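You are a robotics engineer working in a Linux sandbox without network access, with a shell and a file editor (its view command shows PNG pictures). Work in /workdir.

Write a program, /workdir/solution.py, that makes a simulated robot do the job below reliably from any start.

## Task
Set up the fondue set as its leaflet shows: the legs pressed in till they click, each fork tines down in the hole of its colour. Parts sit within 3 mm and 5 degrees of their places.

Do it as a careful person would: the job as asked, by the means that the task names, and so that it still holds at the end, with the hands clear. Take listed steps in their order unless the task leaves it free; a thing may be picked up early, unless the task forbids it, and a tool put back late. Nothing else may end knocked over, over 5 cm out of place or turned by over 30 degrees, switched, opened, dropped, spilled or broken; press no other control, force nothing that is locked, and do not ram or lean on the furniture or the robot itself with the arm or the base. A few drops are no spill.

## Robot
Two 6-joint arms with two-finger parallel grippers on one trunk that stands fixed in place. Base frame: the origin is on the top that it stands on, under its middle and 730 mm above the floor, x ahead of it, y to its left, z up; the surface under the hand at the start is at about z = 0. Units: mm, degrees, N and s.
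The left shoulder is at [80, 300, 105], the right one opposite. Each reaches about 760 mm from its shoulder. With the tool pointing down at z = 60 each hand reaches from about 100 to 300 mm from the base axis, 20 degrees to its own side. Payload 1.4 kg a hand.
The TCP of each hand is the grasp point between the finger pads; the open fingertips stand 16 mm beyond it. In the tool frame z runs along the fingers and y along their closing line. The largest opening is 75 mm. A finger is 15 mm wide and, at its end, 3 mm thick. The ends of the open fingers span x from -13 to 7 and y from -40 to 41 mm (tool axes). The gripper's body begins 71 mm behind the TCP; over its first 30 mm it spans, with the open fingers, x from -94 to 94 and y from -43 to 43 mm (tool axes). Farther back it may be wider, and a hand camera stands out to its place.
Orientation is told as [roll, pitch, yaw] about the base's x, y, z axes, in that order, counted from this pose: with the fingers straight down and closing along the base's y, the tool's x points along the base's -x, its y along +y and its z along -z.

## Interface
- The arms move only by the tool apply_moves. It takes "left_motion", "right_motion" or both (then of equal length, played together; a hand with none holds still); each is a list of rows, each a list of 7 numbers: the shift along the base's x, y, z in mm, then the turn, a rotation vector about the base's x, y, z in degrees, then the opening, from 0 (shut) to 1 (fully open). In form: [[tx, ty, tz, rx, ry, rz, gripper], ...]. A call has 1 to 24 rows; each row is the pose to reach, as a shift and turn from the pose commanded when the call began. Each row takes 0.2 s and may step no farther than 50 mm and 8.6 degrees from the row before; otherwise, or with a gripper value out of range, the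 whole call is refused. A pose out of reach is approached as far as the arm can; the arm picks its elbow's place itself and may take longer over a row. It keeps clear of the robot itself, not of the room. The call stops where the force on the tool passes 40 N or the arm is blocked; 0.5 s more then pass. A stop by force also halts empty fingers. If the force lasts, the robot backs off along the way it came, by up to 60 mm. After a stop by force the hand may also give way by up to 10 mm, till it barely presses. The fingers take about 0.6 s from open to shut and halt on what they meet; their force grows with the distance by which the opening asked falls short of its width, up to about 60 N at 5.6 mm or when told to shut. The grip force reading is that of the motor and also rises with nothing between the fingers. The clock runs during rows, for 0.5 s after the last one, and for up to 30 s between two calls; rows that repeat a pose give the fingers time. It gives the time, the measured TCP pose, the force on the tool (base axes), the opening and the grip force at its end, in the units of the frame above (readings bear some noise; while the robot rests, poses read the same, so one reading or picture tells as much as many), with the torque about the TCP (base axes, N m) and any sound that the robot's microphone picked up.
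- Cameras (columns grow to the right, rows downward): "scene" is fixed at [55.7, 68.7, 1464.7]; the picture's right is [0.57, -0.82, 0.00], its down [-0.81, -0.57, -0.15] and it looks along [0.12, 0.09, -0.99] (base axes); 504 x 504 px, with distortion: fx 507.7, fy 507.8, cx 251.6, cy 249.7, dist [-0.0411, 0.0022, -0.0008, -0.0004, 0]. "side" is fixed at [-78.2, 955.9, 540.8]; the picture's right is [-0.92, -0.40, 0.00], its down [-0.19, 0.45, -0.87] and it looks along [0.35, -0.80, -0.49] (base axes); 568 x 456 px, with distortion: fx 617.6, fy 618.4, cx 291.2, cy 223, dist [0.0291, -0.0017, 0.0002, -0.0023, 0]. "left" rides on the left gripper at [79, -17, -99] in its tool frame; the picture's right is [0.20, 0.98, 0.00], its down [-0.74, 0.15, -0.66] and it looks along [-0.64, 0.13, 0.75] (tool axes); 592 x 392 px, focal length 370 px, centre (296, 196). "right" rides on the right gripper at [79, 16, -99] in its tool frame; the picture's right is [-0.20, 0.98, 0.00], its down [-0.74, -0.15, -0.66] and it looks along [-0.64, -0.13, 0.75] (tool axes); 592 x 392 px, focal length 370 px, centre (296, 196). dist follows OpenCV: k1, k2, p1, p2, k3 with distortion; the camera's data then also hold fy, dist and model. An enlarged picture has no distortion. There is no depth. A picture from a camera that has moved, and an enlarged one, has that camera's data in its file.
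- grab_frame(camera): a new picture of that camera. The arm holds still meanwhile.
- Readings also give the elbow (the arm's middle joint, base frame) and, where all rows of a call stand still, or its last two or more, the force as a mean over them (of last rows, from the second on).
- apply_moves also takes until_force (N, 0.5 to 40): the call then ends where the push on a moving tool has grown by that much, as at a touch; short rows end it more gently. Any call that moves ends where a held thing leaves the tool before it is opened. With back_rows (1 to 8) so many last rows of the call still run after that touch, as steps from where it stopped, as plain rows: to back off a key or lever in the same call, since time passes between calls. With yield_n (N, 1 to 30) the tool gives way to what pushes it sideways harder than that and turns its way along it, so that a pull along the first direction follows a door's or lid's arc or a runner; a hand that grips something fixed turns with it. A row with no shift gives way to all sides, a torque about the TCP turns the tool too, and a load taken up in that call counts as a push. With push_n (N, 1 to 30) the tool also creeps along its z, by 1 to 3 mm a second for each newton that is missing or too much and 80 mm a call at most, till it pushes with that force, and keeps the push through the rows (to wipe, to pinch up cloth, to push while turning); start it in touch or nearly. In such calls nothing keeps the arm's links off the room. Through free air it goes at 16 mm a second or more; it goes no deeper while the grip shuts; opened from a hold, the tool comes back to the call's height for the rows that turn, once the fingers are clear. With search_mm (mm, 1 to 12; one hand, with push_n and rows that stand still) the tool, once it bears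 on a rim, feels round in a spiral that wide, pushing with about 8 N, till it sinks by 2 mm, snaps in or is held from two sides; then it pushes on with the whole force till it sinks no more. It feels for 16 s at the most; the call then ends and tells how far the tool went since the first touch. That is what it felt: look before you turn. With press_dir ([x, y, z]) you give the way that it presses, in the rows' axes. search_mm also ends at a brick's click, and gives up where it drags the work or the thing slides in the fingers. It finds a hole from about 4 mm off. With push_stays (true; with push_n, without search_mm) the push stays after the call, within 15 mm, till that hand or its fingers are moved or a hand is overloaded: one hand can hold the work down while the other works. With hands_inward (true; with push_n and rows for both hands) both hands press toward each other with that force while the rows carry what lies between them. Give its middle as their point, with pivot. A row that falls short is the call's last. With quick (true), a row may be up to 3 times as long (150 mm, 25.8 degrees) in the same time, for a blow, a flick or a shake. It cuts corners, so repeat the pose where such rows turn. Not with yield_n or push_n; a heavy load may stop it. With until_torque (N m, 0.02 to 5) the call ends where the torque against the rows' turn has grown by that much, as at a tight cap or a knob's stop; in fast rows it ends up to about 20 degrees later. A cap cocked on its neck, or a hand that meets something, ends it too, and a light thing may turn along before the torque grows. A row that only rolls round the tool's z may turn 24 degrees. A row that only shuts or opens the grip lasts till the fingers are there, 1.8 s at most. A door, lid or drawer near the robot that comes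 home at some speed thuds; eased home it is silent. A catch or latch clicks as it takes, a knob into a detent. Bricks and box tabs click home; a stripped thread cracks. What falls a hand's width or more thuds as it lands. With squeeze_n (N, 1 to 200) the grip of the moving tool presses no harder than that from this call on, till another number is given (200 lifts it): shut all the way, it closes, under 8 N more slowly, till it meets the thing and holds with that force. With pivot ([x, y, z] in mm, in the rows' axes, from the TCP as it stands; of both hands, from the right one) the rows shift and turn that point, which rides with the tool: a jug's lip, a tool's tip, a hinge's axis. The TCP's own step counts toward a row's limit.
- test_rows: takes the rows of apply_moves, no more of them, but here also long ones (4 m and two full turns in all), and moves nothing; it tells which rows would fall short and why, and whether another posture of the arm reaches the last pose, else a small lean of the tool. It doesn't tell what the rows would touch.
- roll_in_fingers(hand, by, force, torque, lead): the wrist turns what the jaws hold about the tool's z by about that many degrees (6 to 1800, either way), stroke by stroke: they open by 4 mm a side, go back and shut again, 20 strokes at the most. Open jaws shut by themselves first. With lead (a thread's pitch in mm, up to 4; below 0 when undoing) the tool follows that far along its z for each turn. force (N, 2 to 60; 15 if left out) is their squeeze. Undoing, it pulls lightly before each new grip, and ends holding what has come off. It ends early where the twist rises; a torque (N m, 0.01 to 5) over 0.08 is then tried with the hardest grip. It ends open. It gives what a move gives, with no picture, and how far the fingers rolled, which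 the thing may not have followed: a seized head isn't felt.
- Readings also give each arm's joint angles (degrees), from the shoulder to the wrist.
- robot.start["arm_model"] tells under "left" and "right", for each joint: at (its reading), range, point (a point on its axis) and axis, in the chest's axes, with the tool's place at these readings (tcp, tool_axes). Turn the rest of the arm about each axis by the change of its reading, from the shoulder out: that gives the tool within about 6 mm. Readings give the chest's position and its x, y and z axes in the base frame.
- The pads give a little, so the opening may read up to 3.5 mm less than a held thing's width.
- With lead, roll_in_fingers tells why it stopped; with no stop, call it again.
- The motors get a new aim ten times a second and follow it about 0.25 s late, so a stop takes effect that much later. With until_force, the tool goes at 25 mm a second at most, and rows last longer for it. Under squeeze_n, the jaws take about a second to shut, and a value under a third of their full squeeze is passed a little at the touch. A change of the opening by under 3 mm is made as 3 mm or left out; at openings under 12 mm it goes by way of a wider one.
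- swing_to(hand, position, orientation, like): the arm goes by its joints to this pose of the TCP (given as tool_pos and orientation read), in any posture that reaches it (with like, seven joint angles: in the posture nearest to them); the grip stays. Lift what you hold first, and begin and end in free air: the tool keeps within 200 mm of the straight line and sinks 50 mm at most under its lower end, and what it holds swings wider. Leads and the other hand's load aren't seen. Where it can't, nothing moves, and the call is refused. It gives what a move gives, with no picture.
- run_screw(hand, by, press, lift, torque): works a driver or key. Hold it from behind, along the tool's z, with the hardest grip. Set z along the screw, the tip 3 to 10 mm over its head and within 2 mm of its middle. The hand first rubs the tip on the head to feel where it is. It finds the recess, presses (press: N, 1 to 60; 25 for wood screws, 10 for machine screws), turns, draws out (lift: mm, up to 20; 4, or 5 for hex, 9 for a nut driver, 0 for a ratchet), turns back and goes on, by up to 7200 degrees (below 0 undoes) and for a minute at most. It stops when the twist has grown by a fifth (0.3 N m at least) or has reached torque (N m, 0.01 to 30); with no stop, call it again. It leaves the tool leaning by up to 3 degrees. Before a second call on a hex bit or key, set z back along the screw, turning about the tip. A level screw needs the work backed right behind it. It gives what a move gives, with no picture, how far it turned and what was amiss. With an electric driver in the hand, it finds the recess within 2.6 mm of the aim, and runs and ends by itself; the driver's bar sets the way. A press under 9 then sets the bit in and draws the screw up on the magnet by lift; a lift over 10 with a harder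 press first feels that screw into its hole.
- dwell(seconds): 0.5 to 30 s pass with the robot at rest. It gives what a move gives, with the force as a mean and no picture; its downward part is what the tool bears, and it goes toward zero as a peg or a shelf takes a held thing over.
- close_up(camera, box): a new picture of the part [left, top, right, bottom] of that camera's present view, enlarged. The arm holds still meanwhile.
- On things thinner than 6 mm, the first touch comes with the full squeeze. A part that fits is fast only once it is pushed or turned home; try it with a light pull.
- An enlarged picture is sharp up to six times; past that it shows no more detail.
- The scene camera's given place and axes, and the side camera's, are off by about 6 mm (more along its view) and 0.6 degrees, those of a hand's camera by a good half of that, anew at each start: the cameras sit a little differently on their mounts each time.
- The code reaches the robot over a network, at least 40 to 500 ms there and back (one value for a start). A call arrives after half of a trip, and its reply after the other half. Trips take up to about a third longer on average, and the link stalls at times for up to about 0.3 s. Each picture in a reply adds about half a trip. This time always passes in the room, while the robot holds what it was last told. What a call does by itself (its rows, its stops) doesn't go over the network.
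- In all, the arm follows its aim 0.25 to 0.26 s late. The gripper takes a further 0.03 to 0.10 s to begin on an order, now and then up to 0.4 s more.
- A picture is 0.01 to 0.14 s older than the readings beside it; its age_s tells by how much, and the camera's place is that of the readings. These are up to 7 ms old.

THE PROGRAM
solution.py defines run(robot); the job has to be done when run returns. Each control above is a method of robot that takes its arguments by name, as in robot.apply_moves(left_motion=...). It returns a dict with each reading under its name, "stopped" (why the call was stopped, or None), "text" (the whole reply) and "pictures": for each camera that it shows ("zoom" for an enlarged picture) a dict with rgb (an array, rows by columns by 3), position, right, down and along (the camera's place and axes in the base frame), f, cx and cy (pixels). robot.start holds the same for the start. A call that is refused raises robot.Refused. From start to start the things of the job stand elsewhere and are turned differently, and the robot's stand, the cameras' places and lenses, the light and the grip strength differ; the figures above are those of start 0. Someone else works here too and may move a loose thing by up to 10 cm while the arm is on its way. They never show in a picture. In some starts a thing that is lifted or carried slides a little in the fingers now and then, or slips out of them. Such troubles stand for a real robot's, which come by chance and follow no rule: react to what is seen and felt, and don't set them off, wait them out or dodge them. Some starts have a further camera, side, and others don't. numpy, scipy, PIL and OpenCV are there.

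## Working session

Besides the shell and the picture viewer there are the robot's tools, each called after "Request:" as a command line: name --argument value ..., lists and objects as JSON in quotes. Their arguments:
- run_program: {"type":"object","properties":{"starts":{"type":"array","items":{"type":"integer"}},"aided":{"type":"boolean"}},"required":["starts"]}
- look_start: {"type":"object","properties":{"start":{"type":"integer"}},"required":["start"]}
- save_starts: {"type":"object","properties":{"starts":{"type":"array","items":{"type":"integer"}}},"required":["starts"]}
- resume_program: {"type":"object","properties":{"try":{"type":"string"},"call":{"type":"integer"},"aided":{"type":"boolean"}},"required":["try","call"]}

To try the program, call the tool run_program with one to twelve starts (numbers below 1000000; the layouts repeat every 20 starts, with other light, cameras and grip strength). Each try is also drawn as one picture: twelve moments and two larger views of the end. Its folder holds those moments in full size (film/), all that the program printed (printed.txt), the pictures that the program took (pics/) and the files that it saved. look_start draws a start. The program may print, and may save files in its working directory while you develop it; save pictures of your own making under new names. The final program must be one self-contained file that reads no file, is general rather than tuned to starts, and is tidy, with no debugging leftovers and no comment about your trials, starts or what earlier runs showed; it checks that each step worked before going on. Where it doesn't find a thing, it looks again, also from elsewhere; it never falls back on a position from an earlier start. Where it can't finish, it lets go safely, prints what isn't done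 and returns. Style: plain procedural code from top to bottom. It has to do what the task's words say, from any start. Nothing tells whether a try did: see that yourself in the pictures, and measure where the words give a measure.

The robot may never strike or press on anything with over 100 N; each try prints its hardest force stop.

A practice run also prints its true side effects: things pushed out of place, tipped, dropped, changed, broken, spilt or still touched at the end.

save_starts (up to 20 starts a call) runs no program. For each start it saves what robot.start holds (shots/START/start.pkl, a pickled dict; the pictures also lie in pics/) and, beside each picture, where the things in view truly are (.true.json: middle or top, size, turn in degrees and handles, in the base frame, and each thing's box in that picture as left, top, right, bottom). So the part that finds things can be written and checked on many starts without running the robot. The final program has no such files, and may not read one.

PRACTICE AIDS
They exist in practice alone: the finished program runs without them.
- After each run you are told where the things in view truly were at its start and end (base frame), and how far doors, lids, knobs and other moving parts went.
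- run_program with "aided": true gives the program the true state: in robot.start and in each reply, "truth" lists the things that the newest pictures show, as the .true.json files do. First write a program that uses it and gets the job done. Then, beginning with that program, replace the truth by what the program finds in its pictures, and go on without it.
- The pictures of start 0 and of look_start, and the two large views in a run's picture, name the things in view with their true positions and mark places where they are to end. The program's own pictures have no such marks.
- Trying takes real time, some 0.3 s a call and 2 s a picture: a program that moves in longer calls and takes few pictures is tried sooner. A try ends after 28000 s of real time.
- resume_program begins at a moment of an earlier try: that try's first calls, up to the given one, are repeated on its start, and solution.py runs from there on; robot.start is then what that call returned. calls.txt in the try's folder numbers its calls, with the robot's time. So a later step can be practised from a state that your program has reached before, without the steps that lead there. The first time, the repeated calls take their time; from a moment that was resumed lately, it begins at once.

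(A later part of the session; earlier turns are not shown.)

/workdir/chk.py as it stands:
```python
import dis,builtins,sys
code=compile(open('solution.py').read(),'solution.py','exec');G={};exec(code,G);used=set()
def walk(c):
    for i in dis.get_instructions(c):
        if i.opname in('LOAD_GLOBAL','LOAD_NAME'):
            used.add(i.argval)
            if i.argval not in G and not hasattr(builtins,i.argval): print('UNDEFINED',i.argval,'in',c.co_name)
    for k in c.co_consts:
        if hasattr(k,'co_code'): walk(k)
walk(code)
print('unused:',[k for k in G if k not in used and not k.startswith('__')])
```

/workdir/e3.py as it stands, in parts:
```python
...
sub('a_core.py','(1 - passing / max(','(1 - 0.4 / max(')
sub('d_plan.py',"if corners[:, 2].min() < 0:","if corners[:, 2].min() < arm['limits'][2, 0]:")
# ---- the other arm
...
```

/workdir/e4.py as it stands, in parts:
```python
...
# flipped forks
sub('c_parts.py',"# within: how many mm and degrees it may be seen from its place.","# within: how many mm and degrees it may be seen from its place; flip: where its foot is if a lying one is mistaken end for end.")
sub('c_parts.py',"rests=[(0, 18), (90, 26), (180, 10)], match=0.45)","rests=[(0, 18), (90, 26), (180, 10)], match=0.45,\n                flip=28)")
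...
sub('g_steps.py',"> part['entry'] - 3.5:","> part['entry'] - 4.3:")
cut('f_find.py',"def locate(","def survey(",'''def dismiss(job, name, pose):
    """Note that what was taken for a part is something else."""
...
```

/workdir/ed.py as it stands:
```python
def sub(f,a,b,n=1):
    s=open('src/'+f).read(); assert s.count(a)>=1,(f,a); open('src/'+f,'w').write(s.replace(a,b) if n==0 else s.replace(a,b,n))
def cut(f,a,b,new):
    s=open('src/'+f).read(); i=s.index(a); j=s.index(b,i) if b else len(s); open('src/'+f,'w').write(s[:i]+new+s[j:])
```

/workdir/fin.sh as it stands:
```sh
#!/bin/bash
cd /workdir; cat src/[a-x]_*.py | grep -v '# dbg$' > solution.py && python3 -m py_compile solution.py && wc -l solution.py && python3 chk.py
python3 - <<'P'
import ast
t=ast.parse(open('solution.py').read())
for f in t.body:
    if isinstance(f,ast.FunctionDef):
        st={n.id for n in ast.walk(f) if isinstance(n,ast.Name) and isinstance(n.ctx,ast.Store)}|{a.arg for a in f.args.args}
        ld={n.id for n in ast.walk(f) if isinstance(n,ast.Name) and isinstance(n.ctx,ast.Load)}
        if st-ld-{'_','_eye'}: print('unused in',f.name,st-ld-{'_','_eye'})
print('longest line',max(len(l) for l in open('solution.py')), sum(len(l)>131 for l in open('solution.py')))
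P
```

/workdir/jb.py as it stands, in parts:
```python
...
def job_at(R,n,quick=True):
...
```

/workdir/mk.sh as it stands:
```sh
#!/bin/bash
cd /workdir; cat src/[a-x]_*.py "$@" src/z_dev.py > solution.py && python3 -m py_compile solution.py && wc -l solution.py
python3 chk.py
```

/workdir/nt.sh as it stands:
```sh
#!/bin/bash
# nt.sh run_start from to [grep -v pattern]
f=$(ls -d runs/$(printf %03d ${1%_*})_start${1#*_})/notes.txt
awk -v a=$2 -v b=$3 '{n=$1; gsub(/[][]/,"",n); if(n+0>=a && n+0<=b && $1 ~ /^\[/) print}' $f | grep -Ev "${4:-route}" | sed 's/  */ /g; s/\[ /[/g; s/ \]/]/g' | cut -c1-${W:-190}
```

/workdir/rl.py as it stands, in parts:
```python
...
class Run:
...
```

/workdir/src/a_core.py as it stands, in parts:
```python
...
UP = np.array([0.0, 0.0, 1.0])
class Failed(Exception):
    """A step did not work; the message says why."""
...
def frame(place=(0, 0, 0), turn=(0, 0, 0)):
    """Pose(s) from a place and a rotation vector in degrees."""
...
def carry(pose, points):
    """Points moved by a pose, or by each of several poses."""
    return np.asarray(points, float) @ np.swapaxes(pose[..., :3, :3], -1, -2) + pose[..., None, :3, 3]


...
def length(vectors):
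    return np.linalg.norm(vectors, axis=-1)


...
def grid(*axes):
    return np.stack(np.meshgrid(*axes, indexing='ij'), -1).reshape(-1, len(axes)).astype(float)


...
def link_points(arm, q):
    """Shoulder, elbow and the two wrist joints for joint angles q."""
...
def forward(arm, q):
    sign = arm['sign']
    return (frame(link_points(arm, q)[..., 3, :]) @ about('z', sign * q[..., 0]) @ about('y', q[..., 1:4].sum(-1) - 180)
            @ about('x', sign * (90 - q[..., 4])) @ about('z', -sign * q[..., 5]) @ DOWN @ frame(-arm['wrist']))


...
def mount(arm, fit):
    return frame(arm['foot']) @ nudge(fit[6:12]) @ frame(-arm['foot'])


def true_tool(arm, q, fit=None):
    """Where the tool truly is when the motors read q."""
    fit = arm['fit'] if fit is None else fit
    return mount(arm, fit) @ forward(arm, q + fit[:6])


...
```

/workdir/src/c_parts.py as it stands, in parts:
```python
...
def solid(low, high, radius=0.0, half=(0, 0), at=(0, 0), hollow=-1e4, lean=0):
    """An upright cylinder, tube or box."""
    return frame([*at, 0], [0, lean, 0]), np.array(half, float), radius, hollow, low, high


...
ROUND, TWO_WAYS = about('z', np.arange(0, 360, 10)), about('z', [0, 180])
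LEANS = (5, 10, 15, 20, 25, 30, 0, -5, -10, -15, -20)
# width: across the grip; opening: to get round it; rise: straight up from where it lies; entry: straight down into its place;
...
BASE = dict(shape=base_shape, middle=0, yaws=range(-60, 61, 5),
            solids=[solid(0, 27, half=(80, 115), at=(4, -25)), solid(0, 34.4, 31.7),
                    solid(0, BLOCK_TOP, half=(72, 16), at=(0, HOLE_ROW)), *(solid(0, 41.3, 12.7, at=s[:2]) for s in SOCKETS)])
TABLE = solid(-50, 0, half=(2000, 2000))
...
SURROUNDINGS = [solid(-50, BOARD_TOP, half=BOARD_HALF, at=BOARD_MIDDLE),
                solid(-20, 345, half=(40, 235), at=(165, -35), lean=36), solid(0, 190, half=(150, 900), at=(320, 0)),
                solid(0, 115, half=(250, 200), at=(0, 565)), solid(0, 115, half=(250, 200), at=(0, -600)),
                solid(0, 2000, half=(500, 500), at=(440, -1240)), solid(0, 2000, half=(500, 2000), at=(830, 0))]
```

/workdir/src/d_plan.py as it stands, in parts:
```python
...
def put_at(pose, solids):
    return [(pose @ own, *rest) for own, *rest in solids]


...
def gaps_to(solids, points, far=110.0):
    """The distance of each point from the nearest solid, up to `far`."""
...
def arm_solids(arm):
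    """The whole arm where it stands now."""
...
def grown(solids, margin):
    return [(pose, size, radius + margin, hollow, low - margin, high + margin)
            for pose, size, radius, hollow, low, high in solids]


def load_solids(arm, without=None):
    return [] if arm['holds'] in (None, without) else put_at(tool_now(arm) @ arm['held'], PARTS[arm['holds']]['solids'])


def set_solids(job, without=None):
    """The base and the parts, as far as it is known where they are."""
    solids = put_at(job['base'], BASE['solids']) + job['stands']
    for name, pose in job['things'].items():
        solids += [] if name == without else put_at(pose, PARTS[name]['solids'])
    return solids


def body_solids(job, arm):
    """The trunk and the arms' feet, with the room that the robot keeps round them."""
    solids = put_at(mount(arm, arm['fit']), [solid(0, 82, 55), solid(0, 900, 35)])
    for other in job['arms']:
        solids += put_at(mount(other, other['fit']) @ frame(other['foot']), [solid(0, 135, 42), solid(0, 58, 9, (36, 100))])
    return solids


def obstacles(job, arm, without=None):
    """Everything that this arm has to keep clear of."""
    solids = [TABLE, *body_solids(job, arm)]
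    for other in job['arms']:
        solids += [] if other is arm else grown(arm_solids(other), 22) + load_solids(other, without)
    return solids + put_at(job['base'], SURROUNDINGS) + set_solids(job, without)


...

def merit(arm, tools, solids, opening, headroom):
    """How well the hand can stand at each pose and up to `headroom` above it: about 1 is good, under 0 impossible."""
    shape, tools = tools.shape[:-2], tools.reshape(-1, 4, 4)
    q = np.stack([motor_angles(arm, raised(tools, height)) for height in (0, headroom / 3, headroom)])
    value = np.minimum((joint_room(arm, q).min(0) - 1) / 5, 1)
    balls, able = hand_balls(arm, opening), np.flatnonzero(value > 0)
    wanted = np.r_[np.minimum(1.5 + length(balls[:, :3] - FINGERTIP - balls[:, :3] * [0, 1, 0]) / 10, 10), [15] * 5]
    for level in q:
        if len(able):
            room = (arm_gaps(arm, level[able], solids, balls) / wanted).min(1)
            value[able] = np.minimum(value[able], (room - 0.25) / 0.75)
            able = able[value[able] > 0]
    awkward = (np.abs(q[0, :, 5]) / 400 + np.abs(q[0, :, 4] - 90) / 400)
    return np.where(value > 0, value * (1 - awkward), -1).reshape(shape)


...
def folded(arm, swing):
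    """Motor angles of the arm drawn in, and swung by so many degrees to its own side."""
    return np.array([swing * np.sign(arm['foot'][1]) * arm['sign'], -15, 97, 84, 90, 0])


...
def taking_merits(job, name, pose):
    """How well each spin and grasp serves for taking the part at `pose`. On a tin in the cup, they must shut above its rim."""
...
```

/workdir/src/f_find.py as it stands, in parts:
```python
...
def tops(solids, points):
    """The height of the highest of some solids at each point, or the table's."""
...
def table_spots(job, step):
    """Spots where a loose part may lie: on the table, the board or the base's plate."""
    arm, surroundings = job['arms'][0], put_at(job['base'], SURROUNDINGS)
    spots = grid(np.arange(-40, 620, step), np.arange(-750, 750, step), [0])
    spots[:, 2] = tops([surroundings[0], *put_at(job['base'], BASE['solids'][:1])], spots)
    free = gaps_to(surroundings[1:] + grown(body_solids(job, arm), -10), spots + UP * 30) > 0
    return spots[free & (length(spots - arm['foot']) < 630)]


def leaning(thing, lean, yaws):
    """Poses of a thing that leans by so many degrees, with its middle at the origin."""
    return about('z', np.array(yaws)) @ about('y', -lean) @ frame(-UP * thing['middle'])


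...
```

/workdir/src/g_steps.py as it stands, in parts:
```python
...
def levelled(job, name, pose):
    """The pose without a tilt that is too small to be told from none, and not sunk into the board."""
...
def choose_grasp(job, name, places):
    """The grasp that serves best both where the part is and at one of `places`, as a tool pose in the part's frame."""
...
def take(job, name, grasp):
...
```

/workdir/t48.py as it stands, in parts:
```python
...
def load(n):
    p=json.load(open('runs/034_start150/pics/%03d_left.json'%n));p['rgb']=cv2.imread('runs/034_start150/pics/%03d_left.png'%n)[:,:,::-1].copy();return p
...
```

```bash
cd /workdir && python - <<'P'
from ed import *
f='d_plan.py' if 'def obstacles' in open('src/d_plan.py').read() else 'c_parts.py'
cut(f,'def body_solids(job, arm):','def merit(','''def body_solids(arm):
    """The arm's foot and the trunk, with the room that the robot keeps round them. It goes by its readings, not by sight."""
    return [*put_at(frame(arm['foot']), [solid(0, 135, 44), solid(0, 62, 10, (28, 100))]), solid(0, 70, 62), solid(0, 900, 28)]


def obstacles(job, arm, without=None):
    """Everything that this arm has to keep clear of, but for the robot's body."""
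    other = next(other for other in job['arms'] if other is not arm)
    foot = put_at(mount(other, other['fit']), body_solids(other)[:2])
    return [TABLE, *foot, *grown(arm_solids(other), 22), *load_solids(other, without),
            *put_at(job['base'], SURROUNDINGS), *set_solids(job, without)]


def arm_gaps(arm, q, solids, balls):
    """For motor angles q: how far each of the hand's balls, then each link, is from the solids and from the robot itself."""
    joints, hand = link_points(arm, q), carry(forward(arm, q), balls[:, :3])
    links = np.einsum('pj,njk->npk', [[0, 1, 0, 0], [0, .7, .3, 0], [0, .35, .65, 0], [0, 0, 1, 0], [0, 0, 0, 1]], joints)
    upper, rest = joints[:, 1:2] - joints[:, :1], hand - joints[:, :1]
    share = np.clip((rest * upper).sum(-1) / (upper ** 2).sum(-1), 0, 1)
    own = np.minimum(length(rest - share[..., None] * upper) - 40, gaps_to(body_solids(arm), hand))
    hand_gaps = np.minimum(gaps_to(solids, carry(true_tool(arm, q), balls[:, :3])), own)
    link_gaps = np.minimum(gaps_to(solids, carry(mount(arm, arm['fit']), links)), gaps_to(body_solids(arm), links))
    return np.c_[hand_gaps - balls[:, 3], link_gaps - 42]


''')
cut('f_find.py',"    arm, surroundings = job['arms'][0], put_at(job['base'], SURROUNDINGS)","\n\ndef leaning","""    spots, surroundings = grid(np.arange(-40, 620, step), np.arange(-750, 750, step), [0]), put_at(job['base'], SURROUNDINGS)
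    spots[:, 2] = tops([surroundings[0], *put_at(job['base'], BASE['solids'][:1])], spots)
    free = gaps_to([*surroundings[1:], solid(0, 70, 48)], spots + UP * 30) > 0
    return spots[free & (length(spots - job['arms'][0]['foot']) < 630)]
""")
s=open('near_hook.txt').read()
s=s.replace("grown(body_solids(job, arm), -6)","put_at(mount(arm, arm['fit']), grown(body_solids(arm), 4))")
s=s.replace("            take(job, name, choose_grasp(job, name, [pose]))","            grasp = choose_grasp(job, name, [pose])\n            if grasp is None: raise Failed('no grasp')\n            take(job, name, grasp)")
s=s.replace("PARTS['tin']['within'] = (0.6, 5)\n","")
open('near_hook.txt','w').write(s)
P
cat > t52.py <<'P'
from jb import *
import io,contextlib,json,rl
for r,n in (('38_161',159),('29_121',127),('25_121',127),('32_101',100)):
    R=Run(r)
    with contextlib.redirect_stdout(io.StringIO()): job=job_at(R,n)
    h=job['arms'][1];h['command']=h['reading']=forward(h,folded(h,0))
    for n in ('tin','lid'):
      for i,k,d in R.marks:
        if k=='inspect' and d[0]==n and d[3] is not None:
            job['things'][n]=d[3];m=taking_merits(job,n,levelled(job,n,d[3]));print(r,n,d[3][:3,3].round(),m.max(0)[:11].round(1),(m>0).sum());job['things'].pop(n);break
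job['things']={};job['stands']=[]
for a in job['arms']: a.update(fit=np.zeros(18),holds=None);a['command']=a['reading']=forward(a,folded(a,0))
for k in range(20):
    T={}
    for f in glob.glob('shots/%d/**/*.true.json'%k,recursive=True):
        for t in json.load(open(f))['things']: T[t['name']]=t
    P={n:np.array(T[m]['centre']) for n,m in (('cup','burner cup'),('tin','fuel tin'),('lid','burner lid')) if m in T}
    if 'fondue base' not in T: print(k,'?');continue
    b=np.array(T['fondue base']['centre']);job['base']=frame([b[0]-4,b[1]+25,0]);job['arms'].sort(key=lambda a:length(a['foot']-b))
    line=''
    for n,p in P.items():
        if length((p-job['arms'][0]['foot'])[:2])>170: continue
        pose=frame([p[0],p[1],10*(p[2]>18)]);line+=' %s %s'%(n,p[:2].round())
        m=taking_merits(job,n,pose)[:,:11];line+=' %.2f/%d'%(m.max(),(m>0.3).sum())
    if line: print(k,line)
P
python t52.py
```

```text
38_161 tin [ 136. -257.    3.] [-1.  -1.  -1.  -1.  -1.  -1.  -1.  -1.   0.5  0.6  0.9] 5
29_121 tin [ 122. -264.    3.] [-1.  -1.  -1.  -1.  -1.  -1.  -1.  -1.   0.4  0.9  0.9] 5
29_121 lid [ 133. -345.    1.] [ 0.3  0.   0.1  0.1  0.1 -1.   0.9  0.9  0.9  0.7  0.4] 51
25_121 tin [ 124. -264.    3.] [-1.  -1.  -1.  -1.  -1.  -1.  -1.  -1.   0.5  0.9  0.9] 5
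25_121 lid [ 117. -438.   -0.] [ 1.   0.9  0.7  0.4  0.1 -1.   0.9  0.9  0.9  0.6  0.4] 198
32_101 tin [ 144. -263.    2.] [-1.  -1.  -1.  -1.  -1.  -1.  -1.   0.2  0.6  0.9  0.9] 9
32_101 lid [ 154. -342.   -2.] [ 0.4  0.   0.1  0.2  0.1 -1.   0.8  0.9  0.9  0.7  0.4] 50
1  tin [ 148. -270.] 0.94/11 lid [ 157. -349.] 0.94/61
2  tin [115. 147.] 1.00/174
3  tin [215. 329.] 1.00/227 lid [168. 215.] 0.98/175
5  tin [220. 295.] 1.00/227 lid [169. 215.] 0.98/176
7 ?
9  cup [211. 375.] 0.99/232 tin [220. 295.] 1.00/227
10  cup [125. 181.] 0.96/56
11  tin [ 157. -262.] 0.95/25
14 ?
15  tin [220. 295.] 1.00/227 lid [147. 200.] 0.96/164
16  lid [153. 167.] 0.99/191
```

```bash
cd /workdir && python - <<'P'
from ed import *
sub('c_parts.py',"LEANS = (5, 10, 15, 20, 25, 30, 0, -5, -10, -15, -20)","LEANS = (5, 10, 15, 20, 25, 30, 0, -5, -10, -15, -20, -26)")
P
sed -i 's/\[:, :11\]/[:, :12]/' near_hook.txt; ./mk.sh && cat near_hook.txt >> solution.py && python3 -m py_compile solution.py
```

```text
1811 solution.py
unused: []
```

Request:
run_program --starts '[161,164,171,162]' --aided true

```text
start 161: the program ran to its end; ended at 4122 s after 1494 calls; force stops 0; side effects: none; picture: runs/040_start161/film.png
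truly, at the start (base frame, mm): burner cup middle [293.0, -94.0, 24.0], turned 178.0 degrees; fuel tin middle [148.0, -270.0, 15.0], turned -175.0 degrees; burner lid middle [157.0, -349.0, 15.0], turned -95.0 degrees; pot ring middle [475.0, -405.0, 16.0], turned -90.0 degrees; fondue pot middle [400.0, 86.0, 41.0], turned 17.0 degrees; fondue fork middle [311.0, -419.0, 27.0], turned -90.0 degrees; fondue fork middle [311.0, -335.0, 27.0], turned -90.0 degrees; fondue fork middle [311.0, -461.0, 27.0], turned -90.0 degrees; fondue fork middle [311.0, -377.0, 27.0], turned -90.0 degrees; stand leg middle [235.0, 130.0, 60.0], turned -90.0 degrees; stand leg middle [235.0, 80.0, 60.0], turned -90.0 degrees; stand leg middle [235.0, 30.0, 60.0], turned -90.0 degrees; red napkin middle [365.0, 348.0, 17.0], its own corners [[344.0, 452.0, 1.0], [272.0, 335.0, 5.0], [356.0, 204.0, 26.0], [467.0, 404.0, 1.0]], 35% lying open; fondue base middle [434.0, -160.0, 45.0], turned -90.0 degrees; grey work board middle [370.0, -160.0, 16.0], turned -90.0 degrees; fondue set leaflet middle [649.0, -201.0, 133.0], turned -90.0 degrees
truly, at the end (base frame, mm): burner cup middle [429.0, -136.0, 42.0], turned 153.0 degrees; fuel tin middle [188.0, -248.0, 22.0], turned 99.0 degrees; burner lid middle [157.0, -349.0, 15.0], turned -95.0 degrees; pot ring middle [475.0, -405.0, 16.0], turned -90.0 degrees; fondue pot middle [400.0, 86.0, 41.0], turned 18.0 degrees; fondue fork middle [311.0, -419.0, 27.0], turned -90.0 degrees; fondue fork middle [311.0, -335.0, 27.0], turned -90.0 degrees; fondue fork middle [311.0, -461.0, 27.0], turned -90.0 degrees; fondue fork middle [311.0, -377.0, 27.0], turned -90.0 degrees; stand leg middle [235.0, 130.0, 60.0], turned -90.0 degrees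; stand leg middle [235.0, 80.0, 60.0], turned -90.0 degrees; stand leg middle [235.0, 30.0, 60.0], turned -90.0 degrees; red napkin middle [365.0, 348.0, 17.0], its own corners [[344.0, 452.0, 1.0], [272.0, 335.0, 5.0], [356.0, 204.0, 26.0], [467.0, 404.0, 1.0]], 35% lying open; grey work board middle [370.0, -160.0, 16.0], turned -90.0 degrees; fondue base middle [434.0, -160.0, 45.0], turned -90.0 degrees; teal t-shirt middle [388.0, -611.0, 32.0], its own corners (two of the hem, then the upper outer ends) [[309.0, -615.0, 1.0], [381.0, -607.0, 1.0], [437.0, -709.0, 1.0], [333.0, -534.0, 1.0]], the middle of its top edge [472.0, -633.0, 5.0], 20% lying open
HOOK put cup [  -0. -137.] 91; ok cup 177 415.3; HOOK failed the tin slipped out of the fingers
tin: there is no way to bring the tin to its place
tin: there is no way to bring the tin to its place
tin: there is no way to bring the tin to its place
tin: the tin is no longer where it was
tin: the tin is no longer where it was
tin: the tin is no longer where it was
tin: there is no way to bring the tin to its place
tin: there is no way to bring the tin to its place
tin: there is no way to bring the tin to its place
tin: there is no way to bring the tin to its place
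tin: there is no way to bring the tin to its place
tin: there is no way to bring the tin to its place
tin: there is no way to bring the tin to its place
tin: there is no way to bring the tin to its place
tin: there is no way to bring the tin to its place
tin: the tin is no longer where it was
Stopped: the tin couldn't be set in its place. Not done: tin, lid, leg 1, leg 2, leg 3, ring, pot, red fork, yellow fork, green fork, blue fork.

start 164: the program ran to its end; ended at 726 s after 399 calls; force stops 0; side effects: none; picture: runs/040_start164/film.png
truly, at the start (base frame, mm): burner cup middle [213.0, 187.0, 24.0], turned 11.0 degrees; fuel tin middle [92.0, 120.0, 15.0], turned -127.0 degrees; burner lid middle [244.0, 304.0, 25.0], turned 79.0 degrees; pot ring middle [425.0, 45.0, 16.0], turned -90.0 degrees; fondue pot middle [306.0, 531.0, 41.0], turned 58.0 degrees; fondue fork middle [261.0, 31.0, 27.0], turned -90.0 degrees; fondue fork middle [261.0, 115.0, 27.0], turned -90.0 degrees; fondue fork middle [261.0, -11.0, 27.0], turned -90.0 degrees; fondue fork middle [261.0, 73.0, 27.0], turned -90.0 degrees; stand leg middle [185.0, 580.0, 60.0], turned -90.0 degrees; stand leg middle [185.0, 530.0, 60.0], turned -90.0 degrees; stand leg middle [185.0, 480.0, 60.0], turned -90.0 degrees; fondue base middle [384.0, 290.0, 45.0], turned -90.0 degrees; grey work board middle [320.0, 290.0, 16.0], turned -90.0 degrees; teal t-shirt middle [338.0, -161.0, 32.0], its own corners (two of the hem, then the upper outer ends) [[259.0, -165.0, 1.0], [331.0, -157.0, 1.0], [387.0, -259.0, 1.0], [283.0, -84.0, 1.0]], the middle of its top edge [422.0, -183.0, 5.0], 20% lying open; fondue set leaflet middle [595.0, 290.0, 133.0], turned -90.0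 degrees
truly, at the end (base frame, mm): burner cup middle [380.0, 315.0, 42.0], turned 45.0 degrees; fuel tin middle [379.0, 316.0, 47.0], turned -50.0 degrees; burner lid middle [380.0, 316.0, 64.0], turned 80.0 degrees; pot ring middle [425.0, 45.0, 16.0], turned -90.0 degrees; fondue pot middle [306.0, 531.0, 41.0], turned 58.0 degrees; fondue fork middle [261.0, 31.0, 27.0], turned -90.0 degrees; fondue fork middle [261.0, 115.0, 27.0], turned -90.0 degrees; fondue fork middle [261.0, -11.0, 27.0], turned -90.0 degrees; fondue fork middle [261.0, 73.0, 27.0], turned -90.0 degrees; stand leg middle [185.0, 580.0, 60.0], turned -90.0 degrees; stand leg middle [185.0, 530.0, 60.0], turned -90.0 degrees; stand leg middle [185.0, 480.0, 60.0], turned -90.0 degrees; grey work board middle [320.0, 290.0, 16.0], turned -90.0 degrees; fondue base middle [384.0, 290.0, 45.0], turned -90.0 degrees; teal t-shirt middle [338.0, -161.0, 32.0], its own corners (two of the hem, then the upper outer ends) [[259.0, -165.0, 1.0], [331.0, -157.0, 1.0], [387.0, -259.0, 1.0], [283.0, -84.0, 1.0]], the middle of its top edge [422.0, -183.0, 5.0], 20% lying open; fondue set leaflet middle [595.0, 290.0, 133.0], turned -90.0 degrees
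HOOK put cup [-30. 166.] 125; ok cup 224 471.8; HOOK put tin [ 48. 104.] 248; ok tin 311 597.5; HOOK put lid [67. 76.] 335; ok lid 398 720.6; Stopped: dev stop. Not done: leg 1, leg 2, leg 3, ring, pot, red fork, yellow fork, green fork, blue fork.

start 171: the program ran to its end; ended at 4896 s after 1907 calls; force stops 0; side effects: none; picture: runs/040_start171/film.png
truly, at the start (base frame, mm): burner cup middle [296.0, -36.0, 24.0], turned -169.0 degrees; fuel tin middle [157.0, -262.0, 15.0], turned -141.0 degrees; burner lid middle [300.0, -129.0, 25.0], turned 101.0 degrees; pot ring middle [514.0, -444.0, 16.0], turned 85.0 degrees; fondue pot middle [346.0, 127.0, 41.0], turned -9.0 degrees; fondue fork middle [311.0, -419.0, 27.0], turned -90.0 degrees; fondue fork middle [311.0, -335.0, 27.0], turned -90.0 degrees; fondue fork middle [311.0, -461.0, 27.0], turned -90.0 degrees; fondue fork middle [311.0, -377.0, 27.0], turned -90.0 degrees; stand leg middle [235.0, 130.0, 60.0], turned -90.0 degrees; stand leg middle [235.0, 80.0, 60.0], turned -90.0 degrees; stand leg middle [235.0, 30.0, 60.0], turned -90.0 degrees; red napkin middle [365.0, 348.0, 17.0], its own corners [[344.0, 452.0, 1.0], [272.0, 335.0, 5.0], [356.0, 204.0, 26.0], [467.0, 404.0, 1.0]], 35% lying open; fondue base middle [434.0, -160.0, 45.0], turned -90.0 degrees; grey work board middle [370.0, -160.0, 16.0], turned -90.0 degrees; lid middle [665.0, 260.0, 167.0], turned -90.0 degrees
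truly, at the end (base frame, mm): burner cup middle [429.0, -135.0, 42.0], turned 150.0 degrees; fuel tin middle [430.0, -137.0, 47.0], turned -102.0 degrees; burner lid middle [43.0, -150.0, 15.0], turned 150.0 degrees; pot ring middle [514.0, -444.0, 16.0], turned 85.0 degrees; fondue pot middle [346.0, 127.0, 41.0], turned -8.0 degrees; fondue fork middle [311.0, -419.0, 27.0], turned -90.0 degrees; fondue fork middle [311.0, -335.0, 27.0], turned -90.0 degrees; fondue fork middle [311.0, -461.0, 27.0], turned -90.0 degrees; fondue fork middle [311.0, -377.0, 27.0], turned -90.0 degrees; stand leg middle [235.0, 130.0, 60.0], turned -90.0 degrees; stand leg middle [235.0, 80.0, 60.0], turned -90.0 degrees; stand leg middle [235.0, 30.0, 60.0], turned -90.0 degrees; red napkin middle [365.0, 348.0, 17.0], its own corners [[344.0, 452.0, 1.0], [272.0, 335.0, 5.0], [356.0, 204.0, 26.0], [467.0, 404.0, 1.0]], 35% lying open; grey work board middle [370.0, -160.0, 16.0], turned -90.0 degrees; fondue base middle [434.0, -160.0, 45.0], turned -90.0 degrees; teal t-shirt middle [388.0, -611.0, 32.0], its own corners (two of the hem, then the upper outer ends) [[309.0, -615.0, 1.0], [381.0, -607.0, 1.0], [437.0, -709.0, 1.0], [333.0, -534.0, 1.0]], the middle of its top edge [472.0, -633.0, 5.0], 20% lying open
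HOOK put cup [  98. -114.] 132; ok cup 195 408.6; HOOK failed the arm was stopped on its way
tin: the arm was stopped on its way
tin: the arm was stopped on its way
tin: the arm was stopped on its way
ok tin 265 517.6; HOOK put lid [  40. -157.] 289; lid: the fingers don't get round the lid
lid: the fingers don't get round the lid
lid: the fingers don't get round the lid
lid: the fingers don't get round the lid
lid: the fingers don't get round the lid
lid: the fingers don't get round the lid
lid: the fingers don't get round the lid
lid: the fingers don't get round the lid
lid: the fingers don't get round the lid
lid: the fingers don't get round the lid
lid: the fingers don't get round the lid
lid: the fingers don't get round the lid
lid: the fingers don't get round the lid
lid: the fingers don't get round the lid
lid: the fingers don't get round the lid
lid: the fingers don't get round the lid
Stopped: the lid couldn't be set in its place. Not done: lid, leg 1, leg 2, leg 3, ring, pot, red fork, yellow fork, green fork, blue fork.

start 162: the program ran to its end; ended at 588 s after 331 calls; force stops 0; side effects: none; picture: runs/040_start162/film.png
truly, at the start (base frame, mm): burner cup middle [249.0, 325.0, 24.0], turned 17.0 degrees; fuel tin middle [115.0, 147.0, 15.0], turned -111.0 degrees; burner lid middle [240.0, 149.0, 25.0], turned -105.0 degrees; pot ring middle [425.0, -5.0, 16.0], turned -90.0 degrees; fondue pot middle [327.0, 472.0, 41.0], turned 20.0 degrees; fondue fork middle [261.0, -19.0, 27.0], turned -90.0 degrees; fondue fork middle [261.0, 65.0, 27.0], turned -90.0 degrees; fondue fork middle [261.0, -61.0, 27.0], turned -90.0 degrees; fondue fork middle [261.0, 23.0, 27.0], turned -90.0 degrees; stand leg middle [185.0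, 530.0, 60.0], turned -90.0 degrees; stand leg middle [185.0, 480.0, 60.0], turned -90.0 degrees; stand leg middle [185.0, 430.0, 60.0], turned -90.0 degrees; fondue base middle [384.0, 240.0, 45.0], turned -90.0 degrees; teal t-shirt middle [338.0, -211.0, 32.0], its own corners (two of the hem, then the upper outer ends) [[259.0, -215.0, 1.0], [331.0, -207.0, 1.0], [387.0, -309.0, 1.0], [283.0, -134.0, 1.0]], the middle of its top edge [422.0, -233.0, 5.0], 20% lying open; grey work board middle [320.0, 240.0, 16.0], turned -90.0 degrees; fondue set leaflet middle [595.0, 240.0, 133.0], turned -90.0 degrees
truly, at the end (base frame, mm): burner cup middle [380.0, 265.0, 42.0], turned -9.0 degrees; fuel tin middle [381.0, 265.0, 47.0], turned -63.0 degrees; burner lid middle [381.0, 265.0, 64.0], turned -86.0 degrees; pot ring middle [425.0, -5.0, 16.0], turned -90.0 degrees; fondue pot middle [327.0, 472.0, 41.0], turned 20.0 degrees; fondue fork middle [261.0, -19.0, 27.0], turned -90.0 degrees; fondue fork middle [261.0, 65.0, 27.0], turned -90.0 degrees; fondue fork middle [261.0, -61.0, 27.0], turned -90.0 degrees; fondue fork middle [261.0, 23.0, 27.0], turned -90.0 degrees; stand leg middle [185.0, 530.0, 60.0], turned -90.0 degrees; stand leg middle [185.0, 480.0, 60.0], turned -90.0 degrees; stand leg middle [185.0, 430.0, 60.0], turned -90.0 degrees; teal t-shirt middle [338.0, -211.0, 32.0], its own corners (two of the hem, then the upper outer ends) [[259.0, -215.0, 1.0], [331.0, -207.0, 1.0], [387.0, -309.0, 1.0], [283.0, -134.0, 1.0]], the middle of its top edge [422.0, -233.0, 5.0], 20% lying open; grey work board middle [320.0, 240.0, 16.0], turned -90.0 degrees; fondue base middle [384.0, 240.0, 45.0], turned -90.0 degrees; fondue set leaflet middle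 [595.0, 240.0, 133.0], turned -90.0 degrees
HOOK put cup [35. 78.] 88; ok cup 176 351.8; HOOK put tin [111.  80.] 200; ok tin 264 480.0; HOOK failed the arm was stopped on its way
ok lid 330 584.2; Stopped: dev stop. Not done: leg 1, leg 2, leg 3, ring, pot, red fork, yellow fork, green fork, blue fork.
```

```bash
cd /workdir && ./fin.sh && echo == 171 && grep -E "out of reach|FAILED|grasp (tin|lid)" runs/040_start171/notes.txt | sed -E 's/ lag .*(left|right) hand out of reach, approached as far as the arm can//; s/ +/ /g' | cut -c1-170 | head -24; echo == 161; grep -E "out of reach|FAILED|grasp (tin|lid)|place tin|held tin" runs/040_start161/notes.txt | sed -E 's/ lag .*(left|right) hand out of reach, approached as far as the arm can//; s/ +/ /g' | cut -c1-170 | head -24
```

```text
1738 solution.py
unused: ['run']
longest line 131 0
== 171
[201] grasp tin [35, 7] 0.95 0.99
[214] play right 8 445.30 at [ -0.93 -176.45 105.26]: row 5 (row 5: the arm would meet the robot's body; short by 14.0 mm and 0.0 degrees)
[215] play right 24 446.40 at [ -0.93 -176.45 105.26]: row 1 (row 1: the arm would meet the robot's body; short by 8.0 mm and 3.0 degrees)
[215] FAILED tin the arm was stopped on its way
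[216] play right 8 447.20 at [ -0.94 -176.34 105.1 ]: row 1 (row 1: the arm would meet the robot's body; short by 3.0 mm and 0.0 degrees)
[217] play right 24 448.30 at [ -1.03 -176.34 105.1 ]: row 1 (row 1: the arm would meet the robot's body; short by 8.0 mm and 3.0 degrees)
[217] FAILED tin the arm was stopped on its way
[218] play right 8 449.00 at [ -1.03 -176.34 105.1 ]: row 1 (row 1: the arm would meet the robot's body; short by 5.0 mm and 0.0 degrees)
[219] play right 24 450.00 at [ -1.03 -176.34 105.1 ]: row 1 (row 1: the arm would meet the robot's body; short by 8.0 mm and 3.0 degrees)
[219] FAILED tin the arm was stopped on its way
[220] play right 8 450.80 at [ -1.32 -175.94 105.76]: row 1 (row 1: the arm would meet the robot's body; short by 3.0 mm and 0.0 degrees)
[234] grasp tin [35, 0] 0.99 0.99
[271] grasp lid [3, 0] 0.99 0.97
[326] grasp lid [8, 0] 0.98 0.99
[333] FAILED lid the fingers don't get round the lid
[340] grasp lid [8, 0] 0.97 0.99
[347] FAILED lid the fingers don't get round the lid
[356] grasp lid [8, 0] 0.98 0.99
[363] FAILED lid the fingers don't get round the lid
[665] grasp lid [8, 0] 0.98 0.99
[672] FAILED lid the fingers don't get round the lid
[679] grasp lid [8, 0] 0.97 0.99
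[686] FAILED lid the fingers don't get round the lid
[695] grasp lid [8, 0] 0.97 0.99
== 161
[183] grasp tin [32, 10] 0.93 0.84
[226] grasp tin [0, 0] -1.00 0.99
[226] grasp tin [0, 0] -1.00 0.99
[226] grasp tin [0, 0] -1.00 0.99
[226] FAILED tin there is no way to bring the tin to its place
[234] grasp tin [0, 0] -1.00 0.99
[234] grasp tin [0, 0] -1.00 0.99
[234] grasp tin [0, 0] -1.00 0.99
[234] FAILED tin there is no way to bring the tin to its place
[243] grasp tin [0, 0] -1.00 0.99
[243] grasp tin [0, 0] -1.00 0.99
[243] grasp tin [0, 0] -1.00 0.99
[243] FAILED tin there is no way to bring the tin to its place
[302] grasp tin [0, 0] -1.00 0.99
[302] grasp tin [0, 0] -1.00 0.99
[302] grasp tin [19, 18] 0.42 0.67
[305] FAILED tin the tin is no longer where it was
[376] grasp tin [0, 0] -1.00 0.99
[376] grasp tin [35, 15] 0.65 0.69
[380] FAILED tin the tin is no longer where it was
[557] grasp tin [0, 0] -1.00 0.99
[557] grasp tin [35, 15] 0.65 0.69
[561] FAILED tin the tin is no longer where it was
[631] grasp tin [0, 0] -1.00 0.99
```

```bash
cd /workdir && n=$(grep -m1 "FAILED lid" runs/040_start171/notes.txt | sed -E 's/^\[([0-9]+)\].*/\1/'); W=170 ./nt.sh 40_171 $((n-16)) $n 'route|viewpoints|base |leads|evidence'; echo; W=170 ./nt.sh 40_161 178 200 'route|viewpoints|base |leads|evidence'
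```

```text
[317] play right 24 599.50 at [252.45 -247.19 190.18] lag [-0.77 1.17 0.13] F [-0.3, -1.0, -1.2] w 26.50 0.10 
[318] play right 1 600.20 at [252.45 -247.19 190.28] lag [-0.77 1.17 0.23] F [-0.7, -0.8, -1.4] w 26.50 0.00 
[321] play right 12 607.50 at [85.93 -164.97 83.76] lag [-0.36 1.16 1.81] F [-0.1, 0.2, 0.4] w 26.50 0.00 
[324] play right 21 613.50 at [28.62 -196.8 88.59] lag [0.58 -1.15 -0.04] F [0.7, 0.8, 1.4] w 26.50 0.00 
[326] part lid 2 0.85 [0.55 -2.13 3.18 -1.42 0.32 0.43] [38.35 -160.75 3.19]
[326] in place? lid [-385.1 -17.84 -45.52] [-1.3 0.67 0.01]
[326] grasp lid [8, 0] 0.98 0.99
[327] play right 11 618.30 at [38.04 -160.55 97.32] lag [-0.36 -0.27 -0.95] F [0.8, -0.9, -0.2] w 34.50 0.10 
[329] part lid 1 0.98 [-0.43 4.46 -2.25 0. 0.07 -0.28] [37.98 -155.92 0.93]
[330] play right 6 621.50 at [38.83 -156.91 66.38] lag [0.96 -1.09 0.39] F [-0.6, -0.7, 1.2] w 34.50 0.10 
[332] part lid 1 1.00 [0.28 -0.08 -0.51 0.01 0.08 -0.27] [38.24 -155.99 0.42]
[333] play right 6 624.60 at [32.99 -150.84 36.67] lag [-5.39 5.02 1.52] F [-2.7, 6.9, 7.7] w 34.50 0.10 
[333] FAILED lid the fingers don't get round the lid

[178] play right 14 421.40 at [134.87 -230.09 66.52] lag [-0.38 -0.22 0.35] F [-0.2, -0.3, 0.3] w 62.40 0.10 
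[181] play right 21 428.20 at [144.41 -274.63 67.53] lag [0.46 1.38 0.15] F [1.6, 1.2, 0.9] w 62.40 0.00 
[183] part tin 2 0.60 [-3.39 -3.32 3.03 -0.69 3.36 0.] [135.52 -257.76 3.07]
[183] grasp tin [32, 10] 0.93 0.84
[184] play right 22 436.20 at [144.27 -261.73 101.32] lag [1.8 -0.63 1.79] F [2.0, 0.4, 0.8] w 59.40 0.00 
[186] part tin 1 0.84 [0.63 1.05 -2.97 0.01 0.01 0.] [137.32 -256.46 0.06]
[187] play right 7 440.30 at [143.02 -259.81 66.65] lag [-0.12 0.48 0.07] F [0.2, -0.8, 1.6] w 59.40 0.00 
[189] part tin 1 0.86 [-0.42 0.17 0.39 0. 0.01 -0.] [136.9 -256.29 0.45]
[190] play right 6 444.30 at [142.83 -260. 37.73] lag [0.12 0.09 0.78] F [-0.9, -1.3, 1.2] w 59.40 0.10 
[191] play right 2 445.70 at [142.73 -259.91 37.43] lag [0.02 0.19 0.48] F [0.0, -0.4, -0.6] w 41.20 56.10 
[192] play right 7 447.80 at [142.88 -259.79 80.55] lag [0.2 0.3 -1.36] F [-0.6, -0.9, -2.6] w 0.00 36.20 stopped in row 7 (right hand): the held thing left the tool; the
[193] play right 6 449.80 at [143.61 -260.5 122.1] lag [0.74 -0.78 0.3] F [-2.5, 0.4, -1.8] w 0.00 35.60 
[194] play right 15 453.60 at [33.6 -463.19 204.75] lag [0.36 1.43 -0.36] F [0.5, -2.3, 2.7] w 0.00 36.00 
[195] play left 19 458.20 at [25.22 503.35 203.23] lag [0.3 0.31 -0.53] F [0.1, -0.2, -1.0] w 75.00 0.10 
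```

```bash
cd /workdir && ls && wc -l solution.py src/*.py && grep -n "get round" -n src/*.py
```

```text
__pycache__
ba1.pkl
ba1.py
body.pkl
cal1.pkl
cal1.py
cal2.py
cal3.py
cal4.pkl
cal4.py
cal5.py
cal6.py
chk.py
cock_hook.txt
dims.py
dims1.py
drop_hook.txt
e1.py
e2.py
e3.py
e4.py
ed.py
fin.sh
final_v1.py
final_v2.py
fk.py
fk2.py
fk3.py
fk_search.py
forks.npy
fr.py
g1.py
geo.py
guard.npy
jb.py
kin.py
lay.py
lg.py
mk.sh
mont.py
mv.py
near_hook.txt
nt.sh
p1.py
p2.py
ph.py
pics
pm.py
probe_lib.py
pt.py
res.py
rl.py
runs
shots
show.py
sl1.pkl
sl1.py
sl2.pkl
sl2.py
sl3.py
sl4.py
sl5.py
slides.py
sol_drop.py
solution.py
sp.py
src
src_bak1
src_bak10
src_bak2
src_bak3
src_bak4
src_bak5
src_bak6
src_bak7
src_bak8
src_bak9
start0
stop_hook.txt
t1.py
t10.py
t11.py
t12.py
t13.py
t14.py
t15.py
t16.py
t17.py
t18.py
t19.py
t19.sh
t2.py
t20.py
t21.py
t22.py
t23.py
t24.py
t25.py
t26.py
t27.py
t28.py
t29.py
t3.py
t30.py
t31.py
t32.py
t33.py
t34.py
t4.py
t40.py
t41.py
t42.py
t43.py
t44.py
t45.py
t46.py
t47.py
t48.py
t49.py
t5.py
t50.py
t51.py
t52.py
t53.py
t54.py
t55.py
t6.py
t7.py
t8.py
t9.py
tr.py
v
vis.npy
  1738 solution.py
   308 src/a_core.py
   257 src/b_vision.py
   143 src/c_parts.py
   216 src/d_plan.py
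   251 src/e_look.py
   230 src/f_find.py
   257 src/g_steps.py
   104 src/h_job.py
    45 src/z_dev.py
  3549 total
src/c_parts.py:86:# width: across the grip; opening: to get round it; rise: straight up from where it lies; entry: straight down into its place;
src/g_steps.py:93:        raise Failed(f"the fingers don't get round the {name}")
```

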